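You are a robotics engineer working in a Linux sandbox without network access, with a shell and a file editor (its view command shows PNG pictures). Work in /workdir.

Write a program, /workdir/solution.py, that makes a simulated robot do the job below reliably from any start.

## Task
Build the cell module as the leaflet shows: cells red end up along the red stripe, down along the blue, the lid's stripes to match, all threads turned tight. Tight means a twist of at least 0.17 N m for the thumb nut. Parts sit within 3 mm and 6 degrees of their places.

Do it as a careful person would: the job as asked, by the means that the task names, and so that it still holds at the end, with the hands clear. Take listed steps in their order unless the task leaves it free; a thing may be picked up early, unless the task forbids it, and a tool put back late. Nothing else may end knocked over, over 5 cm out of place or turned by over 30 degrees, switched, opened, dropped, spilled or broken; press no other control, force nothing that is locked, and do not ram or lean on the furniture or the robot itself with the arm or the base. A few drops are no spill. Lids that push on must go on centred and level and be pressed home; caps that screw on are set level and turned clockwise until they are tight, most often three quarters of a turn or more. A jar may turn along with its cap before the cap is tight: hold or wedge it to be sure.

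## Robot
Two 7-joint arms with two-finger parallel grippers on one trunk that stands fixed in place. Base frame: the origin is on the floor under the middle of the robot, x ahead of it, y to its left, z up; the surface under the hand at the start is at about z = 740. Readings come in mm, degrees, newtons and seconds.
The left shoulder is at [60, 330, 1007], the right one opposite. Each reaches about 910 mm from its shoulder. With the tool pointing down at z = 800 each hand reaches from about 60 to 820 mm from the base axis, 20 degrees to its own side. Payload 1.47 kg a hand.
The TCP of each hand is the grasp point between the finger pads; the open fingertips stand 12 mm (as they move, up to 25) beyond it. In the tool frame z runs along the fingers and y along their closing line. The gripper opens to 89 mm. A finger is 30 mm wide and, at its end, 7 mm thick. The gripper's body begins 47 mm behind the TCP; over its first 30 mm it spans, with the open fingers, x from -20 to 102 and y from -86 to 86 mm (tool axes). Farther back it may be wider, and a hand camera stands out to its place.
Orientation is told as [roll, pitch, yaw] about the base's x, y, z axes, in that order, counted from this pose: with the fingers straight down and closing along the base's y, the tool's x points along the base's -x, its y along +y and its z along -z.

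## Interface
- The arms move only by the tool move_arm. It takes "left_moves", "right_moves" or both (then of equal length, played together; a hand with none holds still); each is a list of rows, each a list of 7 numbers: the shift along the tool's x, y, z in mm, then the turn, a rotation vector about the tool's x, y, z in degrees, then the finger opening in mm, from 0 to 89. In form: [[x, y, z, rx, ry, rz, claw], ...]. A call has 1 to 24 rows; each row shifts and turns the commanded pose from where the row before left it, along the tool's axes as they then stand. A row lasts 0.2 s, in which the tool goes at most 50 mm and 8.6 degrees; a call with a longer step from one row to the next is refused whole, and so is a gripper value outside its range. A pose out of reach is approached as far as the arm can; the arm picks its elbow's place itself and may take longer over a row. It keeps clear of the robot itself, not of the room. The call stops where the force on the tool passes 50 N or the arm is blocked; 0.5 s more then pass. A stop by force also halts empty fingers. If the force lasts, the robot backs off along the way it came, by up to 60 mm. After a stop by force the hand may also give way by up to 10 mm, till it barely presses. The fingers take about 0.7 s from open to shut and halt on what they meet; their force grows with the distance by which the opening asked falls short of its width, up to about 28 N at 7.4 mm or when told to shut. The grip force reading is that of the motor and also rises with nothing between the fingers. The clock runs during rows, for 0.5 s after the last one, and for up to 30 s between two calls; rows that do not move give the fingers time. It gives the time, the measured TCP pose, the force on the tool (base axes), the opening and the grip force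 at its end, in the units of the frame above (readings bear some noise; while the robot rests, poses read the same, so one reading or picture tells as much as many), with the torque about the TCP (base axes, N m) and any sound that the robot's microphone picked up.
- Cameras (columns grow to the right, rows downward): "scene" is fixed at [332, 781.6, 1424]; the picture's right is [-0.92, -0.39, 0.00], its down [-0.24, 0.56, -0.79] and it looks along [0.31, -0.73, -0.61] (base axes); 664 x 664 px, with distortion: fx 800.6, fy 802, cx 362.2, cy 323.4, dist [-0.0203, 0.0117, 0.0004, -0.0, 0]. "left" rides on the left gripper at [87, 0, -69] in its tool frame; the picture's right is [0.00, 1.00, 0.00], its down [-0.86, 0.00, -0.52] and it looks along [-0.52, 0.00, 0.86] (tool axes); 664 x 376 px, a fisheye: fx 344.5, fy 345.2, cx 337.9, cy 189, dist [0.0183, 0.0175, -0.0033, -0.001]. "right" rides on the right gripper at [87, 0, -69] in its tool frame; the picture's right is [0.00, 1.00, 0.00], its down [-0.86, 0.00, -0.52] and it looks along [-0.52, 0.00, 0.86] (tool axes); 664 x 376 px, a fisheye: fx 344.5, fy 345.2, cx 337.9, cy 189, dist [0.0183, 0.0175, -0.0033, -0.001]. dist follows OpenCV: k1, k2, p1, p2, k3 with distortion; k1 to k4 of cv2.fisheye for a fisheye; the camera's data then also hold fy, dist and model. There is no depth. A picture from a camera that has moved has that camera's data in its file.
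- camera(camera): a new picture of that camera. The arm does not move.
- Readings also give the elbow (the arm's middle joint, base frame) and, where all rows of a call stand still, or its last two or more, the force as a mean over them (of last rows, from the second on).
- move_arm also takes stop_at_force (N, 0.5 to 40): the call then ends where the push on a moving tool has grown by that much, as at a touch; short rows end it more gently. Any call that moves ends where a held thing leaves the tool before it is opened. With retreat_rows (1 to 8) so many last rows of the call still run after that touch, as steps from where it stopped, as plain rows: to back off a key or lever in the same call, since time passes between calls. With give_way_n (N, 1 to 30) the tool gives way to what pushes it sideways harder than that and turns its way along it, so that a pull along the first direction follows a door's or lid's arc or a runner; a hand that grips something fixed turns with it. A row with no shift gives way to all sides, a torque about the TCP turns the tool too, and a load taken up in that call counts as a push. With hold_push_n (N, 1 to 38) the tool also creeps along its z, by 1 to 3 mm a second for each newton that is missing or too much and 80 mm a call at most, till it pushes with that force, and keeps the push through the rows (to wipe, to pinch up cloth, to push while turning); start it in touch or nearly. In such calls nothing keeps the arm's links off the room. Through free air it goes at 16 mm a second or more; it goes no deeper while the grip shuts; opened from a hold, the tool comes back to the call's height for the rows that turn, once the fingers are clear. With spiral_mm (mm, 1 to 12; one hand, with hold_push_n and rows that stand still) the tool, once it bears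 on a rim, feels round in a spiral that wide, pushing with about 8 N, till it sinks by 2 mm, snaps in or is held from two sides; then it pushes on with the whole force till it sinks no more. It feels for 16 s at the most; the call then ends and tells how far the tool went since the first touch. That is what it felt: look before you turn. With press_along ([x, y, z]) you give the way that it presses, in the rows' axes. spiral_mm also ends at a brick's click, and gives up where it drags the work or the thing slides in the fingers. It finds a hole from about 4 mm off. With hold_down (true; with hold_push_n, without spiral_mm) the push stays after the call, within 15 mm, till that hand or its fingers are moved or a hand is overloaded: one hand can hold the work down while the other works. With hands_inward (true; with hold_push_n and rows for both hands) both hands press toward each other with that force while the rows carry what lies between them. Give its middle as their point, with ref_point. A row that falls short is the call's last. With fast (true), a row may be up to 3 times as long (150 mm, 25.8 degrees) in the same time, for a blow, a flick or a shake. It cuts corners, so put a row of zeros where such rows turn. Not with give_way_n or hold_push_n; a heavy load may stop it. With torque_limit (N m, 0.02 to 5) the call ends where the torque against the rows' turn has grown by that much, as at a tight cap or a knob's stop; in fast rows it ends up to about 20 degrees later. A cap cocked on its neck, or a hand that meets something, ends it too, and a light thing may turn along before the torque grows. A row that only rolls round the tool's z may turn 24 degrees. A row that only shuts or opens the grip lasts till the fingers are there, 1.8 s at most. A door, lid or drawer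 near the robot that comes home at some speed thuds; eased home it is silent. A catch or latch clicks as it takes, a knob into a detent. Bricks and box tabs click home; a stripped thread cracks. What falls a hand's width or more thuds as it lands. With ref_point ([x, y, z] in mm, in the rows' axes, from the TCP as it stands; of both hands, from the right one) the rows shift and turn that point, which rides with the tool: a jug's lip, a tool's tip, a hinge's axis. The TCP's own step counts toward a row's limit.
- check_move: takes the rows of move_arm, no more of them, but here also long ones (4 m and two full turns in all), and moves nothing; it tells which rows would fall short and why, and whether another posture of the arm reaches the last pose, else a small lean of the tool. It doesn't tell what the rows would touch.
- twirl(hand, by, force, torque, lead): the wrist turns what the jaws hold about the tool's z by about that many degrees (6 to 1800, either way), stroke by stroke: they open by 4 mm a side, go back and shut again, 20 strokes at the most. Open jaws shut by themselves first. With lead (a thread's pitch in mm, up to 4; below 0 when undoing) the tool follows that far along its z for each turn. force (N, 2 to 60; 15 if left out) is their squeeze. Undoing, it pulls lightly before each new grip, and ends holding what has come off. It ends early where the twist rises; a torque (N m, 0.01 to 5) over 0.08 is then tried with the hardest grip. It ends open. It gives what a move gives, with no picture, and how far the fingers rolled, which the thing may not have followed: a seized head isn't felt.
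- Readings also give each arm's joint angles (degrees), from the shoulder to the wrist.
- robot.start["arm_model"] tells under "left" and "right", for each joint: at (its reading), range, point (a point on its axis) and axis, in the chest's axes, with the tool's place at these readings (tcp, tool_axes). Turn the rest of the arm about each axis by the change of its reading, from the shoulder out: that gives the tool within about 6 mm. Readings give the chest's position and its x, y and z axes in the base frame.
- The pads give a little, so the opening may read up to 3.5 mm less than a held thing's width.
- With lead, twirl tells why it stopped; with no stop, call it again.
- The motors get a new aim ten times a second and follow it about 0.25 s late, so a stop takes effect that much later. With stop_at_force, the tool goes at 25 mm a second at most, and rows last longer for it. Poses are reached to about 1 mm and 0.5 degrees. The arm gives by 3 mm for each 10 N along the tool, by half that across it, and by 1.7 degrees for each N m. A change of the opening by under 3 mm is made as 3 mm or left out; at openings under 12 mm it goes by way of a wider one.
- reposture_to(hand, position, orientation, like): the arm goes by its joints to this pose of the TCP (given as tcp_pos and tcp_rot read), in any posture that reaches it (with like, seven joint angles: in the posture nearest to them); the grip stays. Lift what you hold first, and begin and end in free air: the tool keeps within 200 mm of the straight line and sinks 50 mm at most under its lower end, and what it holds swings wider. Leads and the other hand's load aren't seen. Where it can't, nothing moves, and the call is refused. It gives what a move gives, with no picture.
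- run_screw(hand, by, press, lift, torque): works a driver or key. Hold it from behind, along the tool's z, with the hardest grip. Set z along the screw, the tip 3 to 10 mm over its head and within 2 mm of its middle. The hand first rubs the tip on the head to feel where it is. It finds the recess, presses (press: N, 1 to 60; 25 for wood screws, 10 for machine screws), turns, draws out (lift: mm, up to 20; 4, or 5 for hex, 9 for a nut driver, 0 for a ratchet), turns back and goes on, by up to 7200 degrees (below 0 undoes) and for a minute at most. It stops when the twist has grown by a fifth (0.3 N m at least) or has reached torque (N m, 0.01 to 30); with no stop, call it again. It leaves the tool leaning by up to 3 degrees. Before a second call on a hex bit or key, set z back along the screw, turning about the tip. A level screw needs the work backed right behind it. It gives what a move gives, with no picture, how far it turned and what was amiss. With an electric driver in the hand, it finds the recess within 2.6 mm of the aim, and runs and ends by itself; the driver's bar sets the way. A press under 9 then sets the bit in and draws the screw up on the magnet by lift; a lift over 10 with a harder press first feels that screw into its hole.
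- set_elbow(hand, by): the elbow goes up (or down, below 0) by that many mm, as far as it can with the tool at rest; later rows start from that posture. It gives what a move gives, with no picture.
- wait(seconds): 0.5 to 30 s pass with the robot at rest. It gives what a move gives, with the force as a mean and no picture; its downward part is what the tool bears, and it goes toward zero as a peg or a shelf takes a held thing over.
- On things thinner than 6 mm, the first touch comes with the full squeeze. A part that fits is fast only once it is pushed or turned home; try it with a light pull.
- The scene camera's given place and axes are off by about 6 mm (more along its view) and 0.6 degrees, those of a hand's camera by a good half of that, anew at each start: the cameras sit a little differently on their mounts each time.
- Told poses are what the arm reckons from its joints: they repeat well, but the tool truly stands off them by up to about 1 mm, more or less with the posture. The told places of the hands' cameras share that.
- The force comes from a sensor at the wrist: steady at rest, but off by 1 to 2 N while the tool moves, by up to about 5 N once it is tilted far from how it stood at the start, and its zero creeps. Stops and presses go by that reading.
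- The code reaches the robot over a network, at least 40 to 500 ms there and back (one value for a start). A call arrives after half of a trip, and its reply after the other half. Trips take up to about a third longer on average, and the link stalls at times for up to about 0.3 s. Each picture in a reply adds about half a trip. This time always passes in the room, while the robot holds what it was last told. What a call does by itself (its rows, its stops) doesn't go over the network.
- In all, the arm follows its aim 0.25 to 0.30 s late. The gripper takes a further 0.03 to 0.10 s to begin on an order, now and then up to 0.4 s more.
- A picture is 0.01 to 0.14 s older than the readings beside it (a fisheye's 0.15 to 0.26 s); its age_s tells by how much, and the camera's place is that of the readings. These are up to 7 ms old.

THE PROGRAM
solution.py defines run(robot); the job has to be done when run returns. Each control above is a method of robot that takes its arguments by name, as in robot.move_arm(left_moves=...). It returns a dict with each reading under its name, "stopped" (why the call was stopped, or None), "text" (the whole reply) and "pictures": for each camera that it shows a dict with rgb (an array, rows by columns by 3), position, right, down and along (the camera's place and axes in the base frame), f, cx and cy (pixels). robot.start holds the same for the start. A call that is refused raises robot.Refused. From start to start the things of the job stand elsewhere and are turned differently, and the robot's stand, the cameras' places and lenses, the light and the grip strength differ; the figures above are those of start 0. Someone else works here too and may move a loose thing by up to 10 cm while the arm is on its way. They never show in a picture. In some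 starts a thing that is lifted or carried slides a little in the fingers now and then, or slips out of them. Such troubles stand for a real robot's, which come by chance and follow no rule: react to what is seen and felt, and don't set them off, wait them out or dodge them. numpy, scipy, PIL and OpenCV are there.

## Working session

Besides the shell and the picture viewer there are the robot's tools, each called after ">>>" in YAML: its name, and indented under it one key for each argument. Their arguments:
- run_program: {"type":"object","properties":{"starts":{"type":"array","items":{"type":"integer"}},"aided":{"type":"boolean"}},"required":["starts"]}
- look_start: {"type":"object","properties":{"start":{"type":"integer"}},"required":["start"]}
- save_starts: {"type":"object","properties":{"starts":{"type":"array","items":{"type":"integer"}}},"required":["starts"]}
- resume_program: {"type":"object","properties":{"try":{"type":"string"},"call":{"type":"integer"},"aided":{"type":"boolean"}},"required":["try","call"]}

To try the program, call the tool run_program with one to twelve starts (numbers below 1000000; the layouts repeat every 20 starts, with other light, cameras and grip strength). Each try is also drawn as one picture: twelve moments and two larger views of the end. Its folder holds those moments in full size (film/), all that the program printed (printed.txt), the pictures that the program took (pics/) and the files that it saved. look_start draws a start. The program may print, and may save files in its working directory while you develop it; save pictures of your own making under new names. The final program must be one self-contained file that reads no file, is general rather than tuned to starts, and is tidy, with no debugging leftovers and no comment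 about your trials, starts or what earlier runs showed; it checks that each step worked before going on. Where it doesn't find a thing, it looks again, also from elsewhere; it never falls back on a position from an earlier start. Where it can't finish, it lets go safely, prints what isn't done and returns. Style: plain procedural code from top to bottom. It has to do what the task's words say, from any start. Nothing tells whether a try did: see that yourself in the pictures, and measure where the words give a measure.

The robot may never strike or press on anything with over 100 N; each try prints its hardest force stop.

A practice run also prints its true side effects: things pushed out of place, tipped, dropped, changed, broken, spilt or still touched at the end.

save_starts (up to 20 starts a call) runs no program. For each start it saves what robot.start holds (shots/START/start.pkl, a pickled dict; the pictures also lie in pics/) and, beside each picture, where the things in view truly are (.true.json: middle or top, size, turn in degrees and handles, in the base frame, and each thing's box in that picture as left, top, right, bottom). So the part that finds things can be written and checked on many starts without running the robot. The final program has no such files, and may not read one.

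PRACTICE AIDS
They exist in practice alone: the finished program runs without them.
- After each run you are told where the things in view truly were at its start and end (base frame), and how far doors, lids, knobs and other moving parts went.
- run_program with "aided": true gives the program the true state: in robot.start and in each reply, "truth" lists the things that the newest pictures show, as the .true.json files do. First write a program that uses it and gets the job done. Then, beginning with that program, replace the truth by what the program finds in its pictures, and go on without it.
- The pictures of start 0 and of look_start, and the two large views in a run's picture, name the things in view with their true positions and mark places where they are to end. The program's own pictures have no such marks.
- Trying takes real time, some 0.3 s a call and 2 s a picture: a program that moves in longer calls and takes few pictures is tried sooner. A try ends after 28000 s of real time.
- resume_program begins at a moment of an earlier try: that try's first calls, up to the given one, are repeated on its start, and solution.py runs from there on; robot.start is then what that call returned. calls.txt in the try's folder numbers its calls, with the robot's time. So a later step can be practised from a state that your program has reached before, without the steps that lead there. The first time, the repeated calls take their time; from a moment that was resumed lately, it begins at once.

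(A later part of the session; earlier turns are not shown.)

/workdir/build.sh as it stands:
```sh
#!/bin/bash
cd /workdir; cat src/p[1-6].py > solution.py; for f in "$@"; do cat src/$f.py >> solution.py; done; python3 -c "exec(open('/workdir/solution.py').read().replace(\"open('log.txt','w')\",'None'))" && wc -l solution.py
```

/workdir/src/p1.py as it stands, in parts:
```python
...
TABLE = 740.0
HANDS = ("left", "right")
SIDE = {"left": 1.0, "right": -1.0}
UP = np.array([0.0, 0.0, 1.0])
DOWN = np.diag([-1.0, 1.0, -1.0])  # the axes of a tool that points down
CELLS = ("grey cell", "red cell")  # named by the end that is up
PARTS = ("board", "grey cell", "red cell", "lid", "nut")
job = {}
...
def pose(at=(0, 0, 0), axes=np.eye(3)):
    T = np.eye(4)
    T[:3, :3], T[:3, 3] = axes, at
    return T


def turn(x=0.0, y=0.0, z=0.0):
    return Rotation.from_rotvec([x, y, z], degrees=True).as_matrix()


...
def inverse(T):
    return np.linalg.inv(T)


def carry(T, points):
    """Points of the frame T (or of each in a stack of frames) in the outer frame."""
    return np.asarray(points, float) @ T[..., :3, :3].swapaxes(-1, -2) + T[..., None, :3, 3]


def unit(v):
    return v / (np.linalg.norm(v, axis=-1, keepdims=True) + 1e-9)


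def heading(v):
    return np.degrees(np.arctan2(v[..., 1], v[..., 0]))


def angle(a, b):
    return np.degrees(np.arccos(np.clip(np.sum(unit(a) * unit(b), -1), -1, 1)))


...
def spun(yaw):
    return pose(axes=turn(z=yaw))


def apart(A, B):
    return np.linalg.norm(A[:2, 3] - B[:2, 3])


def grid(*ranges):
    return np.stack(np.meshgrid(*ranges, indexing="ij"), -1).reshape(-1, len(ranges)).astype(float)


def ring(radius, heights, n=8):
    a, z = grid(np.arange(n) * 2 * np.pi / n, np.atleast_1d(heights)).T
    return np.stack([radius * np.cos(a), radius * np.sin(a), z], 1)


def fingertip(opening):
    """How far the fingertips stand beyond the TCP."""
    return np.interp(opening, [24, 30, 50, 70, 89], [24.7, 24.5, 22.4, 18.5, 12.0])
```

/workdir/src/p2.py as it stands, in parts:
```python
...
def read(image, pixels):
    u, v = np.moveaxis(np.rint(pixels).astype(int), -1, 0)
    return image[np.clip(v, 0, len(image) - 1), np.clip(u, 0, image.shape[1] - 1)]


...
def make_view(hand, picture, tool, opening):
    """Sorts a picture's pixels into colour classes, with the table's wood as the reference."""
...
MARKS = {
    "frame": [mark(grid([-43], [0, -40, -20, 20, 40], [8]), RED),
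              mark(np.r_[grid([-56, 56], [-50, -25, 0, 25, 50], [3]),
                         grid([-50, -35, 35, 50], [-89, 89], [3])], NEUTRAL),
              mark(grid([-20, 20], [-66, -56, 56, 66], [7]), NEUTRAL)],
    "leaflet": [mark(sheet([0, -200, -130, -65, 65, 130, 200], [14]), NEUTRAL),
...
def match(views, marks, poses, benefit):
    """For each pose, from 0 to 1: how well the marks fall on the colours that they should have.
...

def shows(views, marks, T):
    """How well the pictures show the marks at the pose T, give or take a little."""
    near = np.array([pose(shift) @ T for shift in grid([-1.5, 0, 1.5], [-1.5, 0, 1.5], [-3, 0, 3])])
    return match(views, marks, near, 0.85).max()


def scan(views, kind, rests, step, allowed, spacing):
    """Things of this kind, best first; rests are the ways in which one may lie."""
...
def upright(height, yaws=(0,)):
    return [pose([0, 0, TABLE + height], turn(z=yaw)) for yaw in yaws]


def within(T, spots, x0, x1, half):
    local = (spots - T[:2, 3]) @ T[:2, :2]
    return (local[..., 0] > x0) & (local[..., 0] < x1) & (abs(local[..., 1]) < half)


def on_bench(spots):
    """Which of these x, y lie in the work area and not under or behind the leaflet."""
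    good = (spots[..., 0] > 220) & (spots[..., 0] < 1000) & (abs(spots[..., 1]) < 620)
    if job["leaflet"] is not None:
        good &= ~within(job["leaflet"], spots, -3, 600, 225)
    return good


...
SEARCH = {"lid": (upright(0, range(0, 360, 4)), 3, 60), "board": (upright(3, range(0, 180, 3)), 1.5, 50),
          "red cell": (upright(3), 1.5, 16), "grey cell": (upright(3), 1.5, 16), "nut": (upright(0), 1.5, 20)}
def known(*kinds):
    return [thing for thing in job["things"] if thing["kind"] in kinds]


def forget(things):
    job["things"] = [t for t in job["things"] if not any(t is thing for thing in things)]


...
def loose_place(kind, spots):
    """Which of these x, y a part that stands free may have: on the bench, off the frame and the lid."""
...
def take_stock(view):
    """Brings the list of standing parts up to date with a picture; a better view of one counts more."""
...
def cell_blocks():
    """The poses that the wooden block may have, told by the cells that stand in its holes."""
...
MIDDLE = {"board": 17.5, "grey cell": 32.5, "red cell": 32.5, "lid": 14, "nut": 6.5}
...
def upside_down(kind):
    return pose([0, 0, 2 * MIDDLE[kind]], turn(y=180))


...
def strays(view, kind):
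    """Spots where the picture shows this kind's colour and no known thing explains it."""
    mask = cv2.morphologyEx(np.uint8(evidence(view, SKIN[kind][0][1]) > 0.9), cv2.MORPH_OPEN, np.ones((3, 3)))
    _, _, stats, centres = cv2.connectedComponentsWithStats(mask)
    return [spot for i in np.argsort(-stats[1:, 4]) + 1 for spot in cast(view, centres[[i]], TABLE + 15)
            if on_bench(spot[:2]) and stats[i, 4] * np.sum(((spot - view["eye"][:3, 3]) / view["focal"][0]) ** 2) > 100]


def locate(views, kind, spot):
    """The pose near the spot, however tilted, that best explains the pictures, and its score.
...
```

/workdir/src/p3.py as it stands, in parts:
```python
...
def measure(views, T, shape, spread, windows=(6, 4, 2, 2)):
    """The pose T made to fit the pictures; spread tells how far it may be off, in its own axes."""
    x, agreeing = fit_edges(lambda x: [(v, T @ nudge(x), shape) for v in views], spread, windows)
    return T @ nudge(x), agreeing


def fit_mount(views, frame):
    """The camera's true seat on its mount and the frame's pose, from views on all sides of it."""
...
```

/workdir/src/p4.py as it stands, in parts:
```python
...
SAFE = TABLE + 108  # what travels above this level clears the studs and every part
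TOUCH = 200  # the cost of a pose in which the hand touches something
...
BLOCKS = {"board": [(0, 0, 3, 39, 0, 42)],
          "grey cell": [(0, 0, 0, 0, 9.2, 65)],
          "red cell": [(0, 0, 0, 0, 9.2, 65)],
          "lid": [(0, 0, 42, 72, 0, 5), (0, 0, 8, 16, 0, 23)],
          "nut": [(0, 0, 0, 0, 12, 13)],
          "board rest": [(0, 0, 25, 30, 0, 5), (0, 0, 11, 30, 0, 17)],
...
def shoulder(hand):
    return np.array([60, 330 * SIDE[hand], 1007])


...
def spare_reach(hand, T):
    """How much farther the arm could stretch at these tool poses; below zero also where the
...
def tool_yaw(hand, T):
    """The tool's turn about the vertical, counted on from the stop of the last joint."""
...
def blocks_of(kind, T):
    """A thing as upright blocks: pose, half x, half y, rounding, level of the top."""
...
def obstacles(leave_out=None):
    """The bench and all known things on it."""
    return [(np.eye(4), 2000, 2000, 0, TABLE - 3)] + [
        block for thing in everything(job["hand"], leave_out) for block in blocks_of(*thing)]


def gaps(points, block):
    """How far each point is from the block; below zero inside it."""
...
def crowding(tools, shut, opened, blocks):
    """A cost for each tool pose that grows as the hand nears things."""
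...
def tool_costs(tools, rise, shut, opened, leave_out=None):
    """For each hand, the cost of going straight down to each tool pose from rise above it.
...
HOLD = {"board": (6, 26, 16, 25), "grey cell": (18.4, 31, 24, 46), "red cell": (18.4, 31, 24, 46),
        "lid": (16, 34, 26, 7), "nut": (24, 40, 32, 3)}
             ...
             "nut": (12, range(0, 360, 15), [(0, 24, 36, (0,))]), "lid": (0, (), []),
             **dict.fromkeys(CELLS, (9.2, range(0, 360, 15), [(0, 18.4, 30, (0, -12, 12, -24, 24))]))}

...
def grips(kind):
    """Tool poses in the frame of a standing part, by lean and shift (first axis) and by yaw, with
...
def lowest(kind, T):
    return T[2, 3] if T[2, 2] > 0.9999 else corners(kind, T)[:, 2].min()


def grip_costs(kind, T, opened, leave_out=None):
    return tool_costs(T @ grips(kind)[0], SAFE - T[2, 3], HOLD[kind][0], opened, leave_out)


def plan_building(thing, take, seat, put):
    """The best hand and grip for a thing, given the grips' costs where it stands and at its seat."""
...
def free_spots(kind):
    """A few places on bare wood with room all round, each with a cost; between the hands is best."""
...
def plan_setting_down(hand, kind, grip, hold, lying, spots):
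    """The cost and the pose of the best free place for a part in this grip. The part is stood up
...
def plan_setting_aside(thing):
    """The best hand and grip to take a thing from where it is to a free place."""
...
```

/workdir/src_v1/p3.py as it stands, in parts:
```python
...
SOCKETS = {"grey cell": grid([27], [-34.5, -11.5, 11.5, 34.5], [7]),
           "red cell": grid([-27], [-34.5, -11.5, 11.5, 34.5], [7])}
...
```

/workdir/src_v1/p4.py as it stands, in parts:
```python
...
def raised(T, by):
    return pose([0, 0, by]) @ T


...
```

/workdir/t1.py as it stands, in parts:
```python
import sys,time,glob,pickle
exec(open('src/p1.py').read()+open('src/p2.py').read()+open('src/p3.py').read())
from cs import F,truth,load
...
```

```bash
cd /workdir && python3 - <<'EOF'
import re
s=open('src/p2.py').read()
s=s.replace('''    if job["leaflet"] is not None:
        good &= ~within(job["leaflet"], spots, -3, 600, 225)
    return good
''','''    for T in leaflets():
        good &= ~within(T, spots, -3, 600, 225)
    return good
''')
s=s.replace('''def on_bench(spots):''','''def leaflets():
    return [T for kind, T in job["fixtures"] if kind == "leaflet"]


def on_bench(spots):''')
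s=s.replace('''def shows(views, marks, T):
    """How well the pictures show the marks at the pose T, give or take a little."""
    near = np.array([pose(shift) @ T for shift in grid([-1.5, 0, 1.5], [-1.5, 0, 1.5], [-3, 0, 3])])
    return match(views, marks, near, 0.85).max()
''','''def shows(views, kind, T):
    """How well the pictures show a part at the pose T, give or take a little."""
    near = np.array([pose(shift) @ T for shift in grid([-1.5, 0, 1.5], [-1.5, 0, 1.5], [-3, 0, 3])])
    return match(views, MARKS[kind][:1] if kind in CELLS else MARKS[kind], near, 0.85).max()
''')
open('src/p2.py','w').write(s)
s=open('src/p4.py').read()
s=s.replace('''[(0, 18.4, 30, (0, -12, 12, -24, 24))]))}''','''[(0, 18.4, 30, (0, -12, 12, -24, 24)),
                                                           (90, 65, 80, (0, -9, 9))]))}''')
open('src/p4.py','w').write(s)
EOF
cat > src/p5.py <<'EOF'
# ---------------------------------------------------------------- moving

class Setback(Exception):
    """A step did not go as it should."""


def tool_pose(hand):
    reading = job["reading"]
    axes = Rotation.from_euler("xyz", reading[hand + "_tcp_rot"], degrees=True).as_matrix()
    return pose(reading[hand + "_tcp_pos"], axes @ DOWN)


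def width(hand):
    return job["reading"][hand + "_gripper_width"]


def picture(hand):
    shot = job["robot"].camera(camera=hand)["pictures"][hand]
    return make_view(hand, shot, tool_pose(hand), width(hand))


def play(hand, poses, still=2, **options):
    """Runs the tool through the poses and lets it come to rest. Gives why it was stopped, or None."""
    rows, here = [], tool_pose(hand)
    for T in poses:
        step, here = inverse(here) @ T, T
        rows.append([*step[:3, 3], *Rotation.from_matrix(step[:3, :3]).as_rotvec(degrees=True)])
    rows = [[*map(float, row), float(job["opening"][hand])] for row in rows + [[0] * 6] * still]
    for i in range(0, len(rows), 24):
        job["reading"] = job["robot"].move_arm(**{hand + "_moves": rows[i:i + 24]}, **options)
        if job["reading"]["stopped"]:
            break
    return job["reading"]["stopped"]


def set_fingers(hand, opening):
    job["opening"][hand] = opening
    play(hand, [], still=3)


def way(hand, start, end):
    """Poses along the straight line, turning the way round that keeps the wrist off its stop."""
    first, last = (np.r_[T[:3, 3], angle(T[:3, 2], -UP) * unit(np.cross(T[:3, 2], UP)), tool_yaw(hand, T)]
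                   for T in (start, end))
    change = last - first
    if angle(start[:3, 0], end[:3, 0]) < 10:
        change[6] = (change[6] + 180) % 360 - 180
    n = int(max(np.linalg.norm(change[:3]) / 42, (np.linalg.norm(change[3:6]) + abs(change[6])) / 8)) + 1
    steps = first + np.arange(1, n + 1)[:, None] / n * change
    return [pose(s[:3], turn(*s[3:6]) @ turn(z=s[6]) @ DOWN) for s in steps]


def off_by(hand, goal):
    """How far the tool is from the goal; a degree counts as a millimetre."""
    step = inverse(tool_pose(hand)) @ goal
    return max(np.linalg.norm(step[:3, 3]), np.degrees(Rotation.from_matrix(step[:3, :3]).magnitude()))


def follow(hand, poses, **options):
    stopped = play(hand, poses, **options)
    if stopped or off_by(hand, poses[-1]) > 6:
        raise Setback(stopped or f"the {hand} hand fell short")


def move(hand, goal, **options):
    follow(hand, way(hand, tool_pose(hand), goal), **options)


def settle(hand, goal):
    for _ in range(2):
        if off_by(hand, goal) > 0.5:
            move(hand, goal)


def feel(hand, goal, force):
    """Goes toward the goal until the tool meets that force. Gives how far over the goal it ends."""
    play(hand, way(hand, tool_pose(hand), goal), still=0, stop_at_force=force)
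    return tool_pose(hand)[2, 3] - goal[2, 3]


def hover(goal, bottom):
    """The pose over the goal in which the hand may turn and travel with a part whose underside is at bottom."""
    return raised(goal, SAFE - bottom + 2 * max(angle(goal[:3, 2], -UP) - 35, 0))


def travel(hand, goal):
    """A move through free air that bends toward the robot where the leaflet is in the way."""
    if hand != job["hand"]:
        park(job["hand"])
        job["hand"] = hand
    here = tool_pose(hand)
    poses = straight = way(hand, here, goal)
    for back in (60, 120, 180):
        spots = carry(np.array(poses[:-1] or poses), np.r_[ring(90, 30), ring(110, -60), ring(70, [-160, -250])])
        if all(gaps(spots, block).min() > 0 for T in leaflets() for block in blocks_of("leaflet", T)):
            break
        middle = pose([-back, 0, 0]) @ straight[len(straight) // 2]
        poses = way(hand, here, middle) + way(hand, middle, goal)
    follow(hand, poses)


def park_pose(hand):
    return pose([450, 450 * SIDE[hand], 1040], turn(z=-90 * SIDE[hand]) @ DOWN)


def elbow_up(hand):
    try:
        job["reading"] = job["robot"].reposture_to(
            hand=hand, position=park_pose(hand)[:3, 3].tolist(), orientation=[0, 0, -90 * SIDE[hand]],
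            like=[-10, -10, 0, 125, 0, 60, 80])
    except job["robot"].Refused:
        move(hand, park_pose(hand))


def park(hand):
    job["opening"][hand] = 89
    travel(hand, park_pose(hand))
    if abs(job["reading"][hand + "_joint angles"][2]) > 25:
        elbow_up(hand)


def lookout(hand, spot, distance, yaw, lean):
    """A pose that looks at the spot, tilted as little as the arm's reach allows; or None."""
    outward, blocks = unit((spot - shoulder(hand)) * [1, 1, 0]), obstacles()
    for tilt in range(0, 40, 4):
        axes = turn(*tilt * np.cross(outward, UP)) @ turn(z=heading(outward) + yaw) @ DOWN
        T = pose(spot, axes @ turn(y=lean)) @ pose([30, 0, -distance])
        T[2, 3] = max(T[2, 3], SAFE + 25)
        if spare_reach(hand, T) > 15 and crowding(T[None], 0, 89, blocks) < 1.5:
            return T
    return None


def pictures_of(spot, distance, angles, hands=HANDS):
    """Pictures of a spot on the table from these yaws and leans, by the hand that is better placed."""
    goals, merit = {}, {}
    for hand in hands:
        poses = [lookout(hand, np.r_[spot[:2], TABLE], distance, *pair) for pair in angles]
        goals[hand] = [T for T in poses if T is not None]
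        merit[hand] = (sum(-T[2, 2] for T in goals[hand]) / len(angles) + SIDE[hand] * spot[1] / 1000
                       + 0.2 * (hand == job["hand"]))
    hand, views = max(hands, key=merit.get), []
    for goal in goals[hand]:
        job["opening"][hand] = 89
        travel(hand, goal)
        views.append(picture(hand))
    return views

EOF
cat > src/p6.py <<'EOF'
# ---------------------------------------------------------------- getting to know the bench

def survey():
    """Looks over the bench with both hands and finds the leaflet and the frame."""
    views = []
    for hand in HANDS:
        elbow_up(hand)
    for spots in ([(560, 400), (560, 130)], [(450, 250), (450, 0), (640, 250)]):
        for hand in HANDS:
            for x, y in spots:
                travel(hand, pose([x, y * SIDE[hand], 1030], turn(z=-90 * SIDE[hand]) @ DOWN @ turn(y=10)))
                views.append(picture(hand))
        job["fixtures"] = []
        job["fixtures"] = [("leaflet", found["pose"])
                           for found in scan(views, "leaflet", upright(0, range(-45, 46, 3)), 8, on_bench, 2000)]
        frames = [frame for view in views
                  for frame in scan([view], "frame", upright(0, range(0, 360, 4)), 3, on_bench, 2000)]
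        if frames:
            job["frame"] = dict.fromkeys(HANDS, max(frames, key=lambda f: f["score"])["pose"])
            return views
    raise Setback("the cell frame was not found")


def calibrate(hand):
    """Looks at the frame from all sides, which tells where it and the hand's camera truly sit."""
    frame = job["frame"][hand]
    views = pictures_of(frame[:3, 3], 165, [(45, 0), (135, 15), (225, 0), (315, 15)], [hand])
    if len(views) < 3:
        raise Setback(f"the {hand} hand cannot look at the frame")
    mount, frame, agreeing = fit_mount(views, frame)
    if agreeing < 90 * len(views):
        raise Setback(f"the {hand} camera does not show the frame clearly")
    job["mount"][hand], job["frame"][hand] = mount, frame
    return views


def get_to_know():
    views = survey()
    for hand in reversed(HANDS):
        views += calibrate(hand)
    for view in views:
        view["eye"] = view["told"] @ job["mount"][view["hand"]]
        take_stock(view)
    job["fixtures"] += [("board rest", raised(board["pose"], -3)) for board in known("board")]
    job["fixtures"] += [("cell block", T) for T in cell_blocks()]
    job["overview"] = views


def look(hand):
    view = picture(hand)
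    take_stock(view)
    return view


# ---------------------------------------------------------------- looking for what is missing

SEATS = {"board": [pose([0, 0, 7])], "lid": [pose([0, 0, 72])], "nut": [pose([0, y, 83]) for y in (-61, 61)],
         **{kind: [pose(socket) for socket in SOCKETS[kind]] for kind in CELLS}}
OTHER_END = dict(zip(CELLS, CELLS[::-1]))


def free_seats(kind):
    return [seat for seat in SEATS[kind]
            if not any(k == kind and apart(seat, taken) < 1 for k, taken in job["built"])]


def missing(kind):
    return len(free_seats(kind)) - len(known(kind))


def note(kind, T, hand):
    """Enters a part that was found in any pose: as built in, as standing, or as askew."""
    if kind == "nut" and T[2, 2] < 0:
        T = T @ upside_down(kind)
    if kind in CELLS and missing(OTHER_END[kind]) > 0 and (missing(kind) <= 0 or T[2, 2] < -0.9):
        kind, T = OTHER_END[kind], T @ upside_down(kind)
    standing = angle(T[:3, 2], UP) < 6
    for seat in free_seats(kind) if standing else ():
        off = inverse(job["frame"][hand] @ seat) @ T
        if np.linalg.norm(off[:3, 3] * [1, 1, 0.5]) < 3 and (kind != "lid" or off[0, 0] > 0.9):
            job["built"].append((kind, seat))
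            return
    standing = standing and T[2, 3] < TABLE + 9 and loose_place(kind, T[:2, 3])
    if standing:
        T = upright(3 * (kind != "nut"), [heading(T[:3, 0])])[0] + pose([*T[:2, 3], 0], 0) - pose(axes=0)
    job["things"].append({"kind": kind, "pose": T, "score": 1, "doubt": np.inf, "askew": not standing,
                          "hand": hand})


def inspect(kind, spot):
    """Looks at a spot from all sides and takes note of the parts there, however they lie."""
    views = pictures_of(spot, 150, [(45, -10), (90, 20), (135, -10), (225, -10), (270, 20), (315, -10)])
    if len(views) < 2:
        return
    hand, alike = views[0]["hand"], CELLS if kind in CELLS else (kind,)

    def near(T):
        return apart(T, pose(spot)) < 75

    for view in views:
        take_stock(view)
    forget([t for t in job["things"] if near(t["pose"])
            and (t["kind"] in alike if t["askew"] else shows(views, t["kind"], t["pose"]) < 0.55)])
    spare = [t for t in known(*alike) if near(t["pose"]) and missing(t["kind"]) < 0]
    forget(sorted(spare, key=lambda t: apart(t["pose"], pose(spot)))[:1])
    if free_seats("lid"):
        job["built"] = [(k, seat) for k, seat in job["built"] if not near(job["frame"][hand] @ seat)
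                        or shows(views, k, job["frame"][hand] @ seat) > 0.4]
    while sum(max(missing(k), 0) for k in alike):
        T, score = locate(views, kind, spot)
        if score < 0.68 or not near(T @ pose([0, 0, MIDDLE[kind]])):
            break
        note(kind, T, hand)


def search(kind, spots):
    """Looks at each spot from two sides, and closely at whatever may be a missing part of this kind."""
    tried = []
    for yaw, spot in [(yaw, spot) for yaw in (110, 250) for spot in spots]:
        for view in pictures_of(spot, 230, [(yaw, 0)]) if missing(kind) > 0 else ():
            take_stock(view)
            hints = [t["pose"][:3, 3] for t in known(OTHER_END.get(kind)) if missing(t["kind"]) < 0]
            for hint in sorted(hints + strays(view, kind), key=lambda hint: apart(pose(hint), pose(spot))):
                if (missing(kind) > 0 and apart(pose(hint), pose(spot)) < 260
                        and all(apart(pose(hint), pose(old)) > 50 for old in tried)):
                    tried.append(hint)
                    inspect(kind, hint)


def find(kind):
    """Looks for a missing part around where it was last seen and, when no other is left, everywhere."""
    frame = job["frame"][job["hand"]]
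    last = job.pop("last seen", None)
    if last is not None:
        search(kind, [last[:3, 3]])
        if missing(kind) > 0 or job["setbacks"] > 1:
            inspect(kind, last[:3, 3])
    if free_seats(kind) and not known(kind):
        spots = grid(frame[0, 3] + np.array([-230, -40, 130]), [-360, -120, 120, 360], [TABLE])
        search(kind, sorted([frame[:3, 3], *spots[on_bench(spots[:, :2])]],
                            key=lambda spot: (spot[1] * SIDE[job["hand"]] < 0, abs(spot[1]))))


# ---------------------------------------------------------------- taking and placing

# how far over its seat a part first meets the module
ENTRY = {"board": 27, "grey cell": 13, "red cell": 13, "lid": 21, "nut": 10}


def holding(step):
    return -3.5 < width(step["hand"]) - step["hold"][0] < 3.5


def approach(step):
    """Brings the open fingers around a standing thing, measuring it from above and from close by.
    Gives its pose."""
    hand, grip, kind, T = step["hand"], step["grip"], step["thing"]["kind"], step["thing"]["pose"]
    job["opening"][hand] = 70
    travel(hand, hover(T @ grip, T[2, 3]))
    far = look(hand)
    thing = min(known(kind), key=lambda t: apart(t["pose"], T), default=None)
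    if thing is None or apart(thing["pose"], T) > 12 or shows([far], kind, thing["pose"]) < 0.5:
        raise Setback(f"the {kind} is not where it was")
    step["thing"], found = thing, thing["pose"]
    if kind == "board" and found[:3, 0] @ T[:3, 0] < 0:
        found = found @ spun(180)
    spread = np.array([3, 3, 0.3, 0.01, 0.01, 3 if kind in ("board", "lid") else 0.01])
    T, _ = measure([far], found, kind, spread)
    if tool_costs((T @ grip)[None], 50, *step["hold"][:2], thing)[hand][0] > TOUCH + 45:
        raise Setback(f"there is no room for the fingers at the {kind}")
    job["opening"][hand] = step["hold"][1]
    move(hand, raised(T @ grip, BLOCKS[kind][-1][-1] - HOLD[kind][3] + 35))
    move(hand, T @ grip, stop_at_force=4)
    near = picture(hand)
    spread[2] = 1 if kind in ("lid", "nut") else 4
    T, agreeing = measure([far, near], T, kind, spread, (14, 8, 4, 2, 2))
    if agreeing[1] < 12 or shows([near], kind, T) < 0.25:
        raise Setback(f"the {kind} is not between the fingers")
    settle(hand, T @ grip)
    return T


def approach_askew(step):
    """Brings the open fingers around a fallen thing, feeling for what it lies on. Gives its pose."""
    hand, thing, (shut, opened, _) = step["hand"], step["thing"], step["hold"]
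    T = job["frame"][hand] @ inverse(job["frame"][thing["hand"]]) @ thing["pose"]
    goal, advance = T @ step["grip"], fingertip(shut) - fingertip(opened)
    job["opening"][hand] = opened
    travel(hand, hover(goal, lowest(thing["kind"], T)))
    settle(hand, raised(goal, 70))
    move(hand, raised(goal, 35), stop_at_force=4)
    settle(hand, raised(goal, 35))
    if feel(hand, raised(goal, -advance - 2.5), 3) > advance + 12:
        raise Setback(f"something keeps the fingers from the {thing['kind']}")
    move(hand, raised(tool_pose(hand), advance + 1))
    return T


def take(step):
    """Picks the planned thing up and notes its pose in the tool's frame."""
    hand, grip, kind = step["hand"], step["grip"], step["thing"]["kind"]
    job["step"], job["aim"] = step, step["thing"]["pose"] @ grip
    T = approach_askew(step) if step["thing"]["askew"] else approach(step)
    set_fingers(hand, 0)
    if not holding(step):
        raise Setback(f"the fingers did not close on the {kind}")
    forget([step["thing"]])
    off = inverse(tool_pose(hand)) @ T @ grip
    step["held"] = pose(off[:3, 3] * [1, 0, 1], turn(y=np.degrees(off[0, 2]))) @ inverse(grip)
    move(hand, hover(tool_pose(hand), lowest(kind, T)))


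def let_go(step, bottom):
    hand, here = step["hand"], tool_pose(step["hand"])
    set_fingers(hand, step["hold"][2])
    del step["held"]
    feel(hand, raised(here, 30), 6)
    job["opening"][hand] = max(step["hold"][2], 60)
    move(hand, hover(here, bottom))


def refresh_frame(view):
    hand = view["hand"]
    job["frame"][hand], _ = measure([view], job["frame"][hand], "frame",
                                    [0.5, 0.5, 0.01, 0.01, 0.01, 0.3], (4, 3, 2, 2))


def build_in(step, seat):
    """Lowers the held part into its seat, feeling for the way in if it bears too early."""
    hand, kind = step["hand"], step["thing"]["kind"]
    tool = seat @ step["spin"] @ inverse(step["held"])
    entry, bottom = ENTRY[kind], TABLE + seat[2, 3] - (22 if kind in ("lid", "nut") else 0)
    job["aim"] = job["frame"][hand] @ tool
    travel(hand, hover(job["aim"], bottom))
    if free_seats("lid") and kind != "lid":
        refresh_frame(picture(hand))
    goal = job["frame"][hand] @ tool
    move(hand, hover(goal, bottom))
    move(hand, raised(goal, entry + 12), stop_at_force=5)
    settle(hand, raised(goal, entry + 12))
    if holding(step) and feel(hand, raised(goal, -6), 8) - 6 > entry - 4 and holding(step):
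        play(hand, [], still=4, hold_push_n=8, spiral_mm=4, press_along=(-tool_pose(hand)[2, :3]).tolist())
    if not holding(step) or tool_pose(hand)[2, 3] - goal[2, 3] > entry - 2:
        raise Setback(f"the {kind} did not go into its place")
    let_go(step, bottom)
    view = look(hand)
    if shows([view], kind, job["frame"][hand] @ seat) < 0.4:
        raise Setback(f"the {kind} does not show in its place")
    if free_seats("lid") and kind != "lid":
        refresh_frame(view)
    job["built"].append((kind, seat))
    job["step"] = None


def put_down(step):
    """Sets the held part on the planned free place."""
    hand, place = step["hand"], step["place"]
    bottom = lowest(step["thing"]["kind"], place)
    goal = job["aim"] = place @ inverse(step["held"])
    travel(hand, hover(goal, bottom))
    move(hand, raised(goal, 70))
    move(hand, raised(goal, 20), stop_at_force=4)
    if feel(hand, raised(goal, -10), 1.5) > 25 or not holding(step):
        raise Setback(f"the {step['thing']['kind']} could not be set down")
    let_go(step, bottom)
    job["step"], job["last seen"] = None, place


def set_aside(step):
    take(step)
    put_down(step)
    find(step["thing"]["kind"])


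def recover():
    """Lifts the hand clear after a setback; what it still holds is set down on a free place."""
    hand, step = job["hand"], job["step"]
    loaded = step is not None and "held" in step and holding(step)
    if not loaded and job["opening"][hand] == 0:
        set_fingers(hand, min(width(hand) + 8, 89))
    here = tool_pose(hand)
    if step is not None and not loaded:
        forget([step["thing"]])
        job["step"], job["last seen"] = None, here
    if step is not None and (loaded or "held" not in step):
        job["failed"].append(job["aim"])
    clear = hover(here, min(here[2, 3] - (80 if loaded else 40), SAFE - 10))
    feel(hand, raised(here, min(clear[2, 3] - here[2, 3], 30)), 15)
    play(hand, way(hand, tool_pose(hand), clear))
    if loaded:
        kind = step["thing"]["kind"]
        _, step["place"] = plan_setting_down(hand, kind, step["grip"], step["hold"], step.get("lying"),
                                             free_spots(kind))
        put_down(step)


def covered(seat):
    """Whether a fallen thing lies over the seat."""
    spot = (job["frame"][job["hand"]] @ seat)[:3, 3]
    return any(gaps(spot, block) < 10 for t in job["things"] if t["askew"]
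               for block in blocks_of(t["kind"], t["pose"]))


def bring_one(kind):
    """Brings a part of this kind to the seat that is hardest to reach, or clears the way for that."""
    count = len(job["built"])
    find(kind)
    if len(job["built"]) != count:
        return
    for thing in [t for t in job["things"] if t["askew"]]:
        step = plan_setting_aside(thing)
        if step["cost"] < np.inf:
            return set_aside(step)
    things = [t for t in known(kind) if not t["askew"]]
    seats = [seat for seat in free_seats(kind) if not covered(seat)]
    if not things or not seats:
        job["attempts"] += 5
        raise Setback(f"no {kind} was found that a hand can take")
    puts = [grip_costs(kind, job["frame"][job["hand"]] @ seat, HOLD[kind][2]) for seat in seats]
    least = [min((grips(kind)[1][:, None] + put[hand]).min() for hand in HANDS) for put in puts]
    i = int(np.argmax(least))
    step = min((plan_building(t, grip_costs(kind, t["pose"], HOLD[kind][1], t), seats[i], puts[i]) for t in things),
               key=lambda step: step["cost"])
    if step["cost"] > least[i] + (TOUCH if kind == "board" or job["relayed"] else 35):
        neighbours = [t for t in job["things"] if 0 < min(apart(t["pose"], own["pose"]) for own in things) < 110]
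        for group in (things, neighbours):
            aside = min(map(plan_setting_aside, group), key=lambda step: step["cost"], default=step)
            if aside["cost"] < min(TOUCH, step["cost"] - least[i]):
                job["relayed"] = group is things
                return set_aside(aside)
    if step["cost"] > 2 * TOUCH:
        job["last seen"] = things[0]["pose"]
        raise Setback(f"no hand can bring the {kind} to its place")
    take(step)
    build_in(step, seats[i])


# ---------------------------------------------------------------- tightening

def loose_nuts():
    return [seat for kind, seat in job["built"] if kind == "nut" and seat[2, 3] > 80]


def tighten(seat):
    """Runs the nut down its stud and turns it until the twist is well over what is asked."""
    options = []
    for hand in HANDS:
        for yaw in range(0, 360, 30):
            T = job["frame"][hand] @ seat @ pose([0, 0, 29], turn(z=yaw) @ DOWN)
            spare = min(spare_reach(hand, raised(T, 25)), 40) + 10 * (hand == job["hand"])
            options.append((spare - 0.02 * angle(T[:3, 0], tool_pose(hand)[:3, 0]), hand, T))
    _, hand, T = max(options, key=lambda option: option[0])
    job["opening"][hand] = 40
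    travel(hand, raised(T, 25))
    view, others = picture(hand), [(kind, taken) for kind, taken in job["built"] if taken is not seat]
    nut, _ = measure([view], job["frame"][hand] @ seat, "nut", [1, 1, 0.2, 0.01, 0.01, 0.01])
    if shows([view], "nut", raised(nut, -3)) < 0.5:
        job["built"], job["last seen"] = others, nut
        raise Setback("the nut is not on its stud")
    T[:2, 3] = nut[:2, 3]
    move(hand, T, stop_at_force=4)
    rolled, was_tight = 0, False
    for _ in range(6):
        here = tool_pose(hand)
        settle(hand, pose([*T[:2, 3], max(here[2, 3], T[2, 3] - 6)], turn(z=heading(-here[:3, 0])) @ DOWN))
        job["reading"] = job["robot"].twirl(hand=hand, by=1800, torque=0.24, lead=1.0)
        job["opening"][hand] = width(hand)
        rolled += job["reading"].get("fingers rolled", 0)
        tight = "torque asked" in (job["reading"]["stopped"] or "")
        if tight and (rolled > 1800 or was_tight):
            job["built"] = others + [("nut", raised(seat, -6))]
            feel(hand, raised(tool_pose(hand), 35), 6)
            return
        was_tight = tight
    job["attempts"] += 5
    raise Setback("the nut did not come tight")


# ---------------------------------------------------------------- the job

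def undone():
    """What is still to do, in the leaflet's order."""
    return ([kind for kind in PARTS for _ in free_seats(kind)]
            + ["tightening"] * (len(loose_nuts()) + len(free_seats("nut"))))


def next_step():
    if not job["overview"]:
        get_to_know()
    elif loose_nuts():
        tighten(loose_nuts()[0])
    else:
        bring_one(undone()[0])


def run(robot):
    job.clear()
    job.update(robot=robot, reading=robot.start, hand="left", opening=dict.fromkeys(HANDS, 89),
               mount=dict.fromkeys(HANDS, np.eye(4)), wood={}, fixtures=[], overview=[], things=[], built=[],
               failed=[], step=None)
    fewest, upset = np.inf, False
    while undone():
        if len(undone()) < fewest:
            fewest = len(undone())
            job.update(attempts=0, setbacks=0, relayed=False)
        job["attempts"] += 1
        if job["attempts"] > 16:
            break
        try:
            if upset:
                recover()
            upset = False
            next_step()
        except (Setback, robot.Refused) as setback:
            print(f"setback: {setback}")
            job["setbacks"] += 1
            upset = True
    for _ in range(3):
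        try:
            if upset:
                recover()
            park(job["hand"])
            break
        except (Setback, robot.Refused):
            upset = True
    print("not done: " + ", ".join(undone()) if undone() else "the cell module is built")
EOF
cat > src/dev.py <<'EOF'


# ================= DEV
import pickle, time, traceback, builtins, json, os
np.set_printoptions(suppress=True,linewidth=200,precision=1)
LOG=open('log.txt','w'); D={'n':0,'truth':None,'calls':0}
def L(*a): builtins.print('%5.0f #%d'%(job['reading']['time'],D['calls']),*a,file=LOG,flush=True)
def print(*a): L('PRINT',*a); builtins.print(*[str(x)[:90] for x in a])
def vec(T): return np.r_[T[:3,3],Rotation.from_matrix(T[:3,:3]).as_rotvec(degrees=True)]
def tv(T): return '%s yaw %.0f tilt %.1f'%(T[:3,3],heading(-T[:3,0]),angle(T[:3,2],DOWN[2]))
class Spy:
    def __init__(s,r): s.r=r; s.start=r.start; s.Refused=r.Refused
    def __getattr__(s,n):
        def f(**k):
            D['calls']+=1; o=getattr(s.r,n)(**k)
            if n=='camera':
                h=k['camera']; D['truth']=o.get('truth'); D['n']+=1
                if h in HANDS: pickle.dump({'pic':dict(o['pictures'][h]),'hand':h,'tool':tool_pose(h),'w':width(h),'truth':o.get('truth'),'job':{k:v for k,v in job.items() if k not in('robot','reading','overview')}},open('p%03d.pkl'%D['n'],'wb'))
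            elif n!='check_move':
                h=k.get('hand') or ('left' if 'left_moves' in k else 'right'); job['reading']=o
                L('   ',n[:4],h[0],len(k.get(h+'_moves',[])),{a[:6]:b for a,b in k.items() if a in('stop_at_force','spiral_mm','by')} or '',tv(tool_pose(h)),'w',width(h),'F',np.array(o[h+'_ft_force']),'j3 %.0f'%o[h+'_joint angles'][2],(o['stopped'] or '').split('): ')[-1][:34],o.get('fingers rolled',''))
            return o
        return f
NAME={'board':'protection board','lid':'contact lid','nut':'thumb nut'}
MID={'board':21,'lid':11.5,'nut':6.5}
def terr(kind,T):
    c=carry(T,[[0,0,MID.get(kind,32.5)]])[0]
    tt=[t for t in D['truth'] or [] if t['name']==NAME.get(kind,'battery cell')]
    if not tt: return ''
    t=min(tt,key=lambda t:np.linalg.norm(c-t['centre'])); return 'err %s tilt %s'%(c-t['centre'],t['tilt'])
def wrap(name,after=None,before=None):
    f=globals()[name]
    def g(*a,**k):
        if before: before(*a,**k)
        t=time.process_time(); o=f(*a,**k); D['dt']=time.process_time()-t
        if after: after(o,*a,**k)
        return o
    globals()[name]=g
def stock(): return {k:'%d%s'%(len(known(k)),'*'*sum(t['askew'] for t in known(k))) for k in PARTS if known(k)}
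wrap('fit_mount',lambda o,*a:L('MOUNT',vec(o[0]),vec(o[1]),o[2]))
wrap('measure',lambda o,views,T,shape,*a:L('  measure p%d'%D['n'],shape,vec(o[0]),o[1],terr(shape,o[0]) if shape!='frame' else ''))
wrap('shows',lambda o,views,kind,T:L('  shows p%d'%D['n'],kind,T[:3,3],'%.2f'%o))
wrap('look',lambda o,h:L('  look p%d'%D['n'],stock()))
wrap('get_to_know',lambda o:L('KNOWN',stock(),[(k,vec(T)[[0,1,5]].round().tolist()) for k,T in job['fixtures']]))
wrap('locate',lambda o,views,kind,spot:L('  LOCATE p%d'%D['n'],len(views),kind,carry(o[0],[[0,0,MID.get(kind,32.5)]])[0],'tilt %.0f yaw %.0f score %.2f'%(angle(o[0][:3,2],UP),heading(o[0][:3,2]),o[1]),terr(kind,o[0]),'%.1fs'%D['dt']))
wrap('inspect',lambda o,kind,spot:L('  inspected',stock(),'built',len(job['built'])),lambda kind,spot:L('INSPECT',kind,spot))
wrap('search',None,lambda kind,spots:L('SEARCH',kind,len(spots),spots[0]) if missing(kind)>0 else 0)
wrap('strays',lambda o,v,kind:L('  strays p%d'%D['n'],[s[:2].round().tolist() for s in o[:6]],stock()))
wrap('plan_setting_aside',lambda o,t:L('  plan aside',t['kind'],t['pose'][:3,3],'cost %.0f'%o['cost'],'%.1fs'%D['dt']))
wrap('take',None,lambda step:L('TAKE',step['thing']['kind'],'ASKEW'*step['thing']['askew'],step['hand'],step['thing']['pose'][:3,3],'tilt %.0f cost %.0f'%(angle((step['thing']['pose']@step['grip'])[:3,2],-UP),step['cost']),step['hold']))
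wrap('put_down',None,lambda step:L('PUT',step['place'][:3,3],'part tilt %.0f'%angle(step['place'][:3,2],UP)))
wrap('let_go',None,lambda step,b:L('  LETGO short %.1f'%(tool_pose(step['hand'])[2,3]-job['aim'][2,3])))
wrap('recover',None,lambda:L('RECOVER'))
_run=run
def run(robot):
    t0=time.process_time()
    try: _run(Spy(robot))
    except Exception: L(traceback.format_exc()); raise
    builtins.print('built',len(job['built']),'cpu %.0f'%(time.process_time()-t0))
EOF
./build.sh dev
```

```text
1459 solution.py
```

```bash
cd /workdir && python3 - <<'EOF'
s=open('src/p6.py').read()
s=s.replace('''        T = upright(3 * (kind != "nut"), [heading(T[:3, 0])])[0] + pose([*T[:2, 3], 0], 0) - pose(axes=0)
''','''        T = pose([*T[:2, 3], 0]) @ SEARCH[kind][0][0] @ spun(heading(T[:3, 0]))
''')
open('src/p6.py','w').write(s)
EOF
./build.sh dev
```

```text
1459 solution.py
```

>>> run_program:
  starts: [120,122]
  aided: true

```text
start 120: the program ran to its end; ended at 1171 s after 416 calls; force stops 0; side effects: none; picture: runs/012_start120/film.png
truly, at the start (base frame, mm): battery cell middle [707.0, 429.0, 772.0], turned 72.0 degrees; battery cell middle [498.0, 330.0, 778.0], turned -72.0 degrees; battery cell middle [510.0, 292.0, 778.0], turned -72.0 degrees; battery cell middle [504.0, 15.0, 772.0], turned 2.0 degrees; battery cell middle [535.0, 384.0, 778.0], turned -72.0 degrees; battery cell middle [838.0, 261.0, 772.0], turned 108.0 degrees; battery cell middle [560.0, 308.0, 778.0], turned -72.0 degrees; battery cell middle [706.0, -40.0, 772.0], turned -164.0 degrees; protection board middle [551.0, -125.0, 766.0], turned -64.0 degrees; contact lid middle [704.0, -183.0, 752.0], turned 83.0 degrees; thumb nut middle [404.0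, -164.0, 746.0], turned -31.0 degrees; thumb nut middle [553.0, 112.0, 746.0], turned -117.0 degrees; board rest middle [551.0, -125.0, 748.0], turned -64.0 degrees; cell block middle [529.0, 319.0, 751.0], turned -72.0 degrees; cell frame middle [650.0, 80.0, 788.0], turned -90.0 degrees
truly, at the end (base frame, mm): battery cell middle [623.0, 69.0, 779.0], turned 128.0 degrees; battery cell middle [677.0, 114.0, 779.0], turned -166.0 degrees; battery cell middle [623.0, 46.0, 779.0], turned 0.0 degrees; battery cell middle [677.0, 46.0, 779.0], turned -73.0 degrees; battery cell middle [623.0, 115.0, 779.0], turned -163.0 degrees; battery cell middle [623.0, 92.0, 779.0], turned -135.0 degrees; protection board middle [650.0, 80.0, 768.0], turned -91.0 degrees; contact lid middle [650.0, 80.0, 824.0], turned -90.0 degrees; thumb nut middle [649.0, 19.0, 824.0], turned -57.0 degrees; thumb nut middle [650.0, 141.0, 824.0], turned -142.0 degrees; cell block middle [527.0, 319.0, 751.0], turned -73.0 degrees; scrap tray middle [590.0, -650.0, 754.0], turned -90.0 degrees; board rest middle [551.0, -125.0, 748.0], turned -64.0 degrees
setback: stopped in row 5 (left hand): the held thing left the tool; the commanded pose is
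setback: stopped in row 5 (left hand): the held thing left the tool; the commanded pose is
the cell module is built
built 12 cpu 46

start 122: the program ran to its end; ended at 1064 s after 406 calls; force stops 0; side effects: none; picture: runs/012_start122/film.png
truly, at the start (base frame, mm): battery cell middle [710.0, 287.0, 772.0], turned 33.0 degrees; battery cell middle [594.0, 224.0, 778.0], turned -83.0 degrees; battery cell middle [599.0, 184.0, 778.0], turned -83.0 degrees; battery cell middle [539.0, 169.0, 772.0], turned 120.0 degrees; battery cell middle [641.0, 270.0, 778.0], turned -83.0 degrees; battery cell middle [646.0, 230.0, 778.0], turned -83.0 degrees; battery cell middle [651.0, 190.0, 778.0], turned -83.0 degrees; battery cell middle [731.0, 163.0, 772.0], turned -114.0 degrees; protection board middle [518.0, -211.0, 766.0], turned -68.0 degrees; contact lid middle [715.0, -239.0, 752.0], turned -85.0 degrees; thumb nut middle [781.0, -79.0, 746.0], turned 25.0 degrees; thumb nut middle [786.0, -399.0, 746.0], turned 29.0 degrees; board rest middle [518.0, -211.0, 748.0], turned -68.0 degrees; cell frame middle [650.0, -20.0, 788.0], turned -90.0 degrees
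truly, at the end (base frame, mm): battery cell middle [623.0, 14.0, 779.0], turned 118.0 degrees; battery cell middle [623.0, -55.0, 779.0], turned 165.0 degrees; battery cell middle [623.0, -8.0, 779.0], turned -83.0 degrees; battery cell middle [623.0, -31.0, 779.0], turned -160.0 degrees; protection board middle [650.0, -20.0, 768.0], turned -90.0 degrees; contact lid middle [650.0, -19.0, 824.0], turned -91.0 degrees; thumb nut middle [649.0, -81.0, 824.0], turned 30.0 degrees; thumb nut middle [651.0, 41.0, 824.0], turned 3.0 degrees; board rest middle [517.0, -211.0, 748.0], turned -68.0 degrees; cell block middle [621.0, 207.0, 751.0], turned -83.0 degrees; scrap tray middle [590.0, -750.0, 754.0], turned -90.0 degrees
setback: stopped in row 4 (left hand): the held thing left the tool; the commanded pose is
the cell module is built
built 12 cpu 43
```

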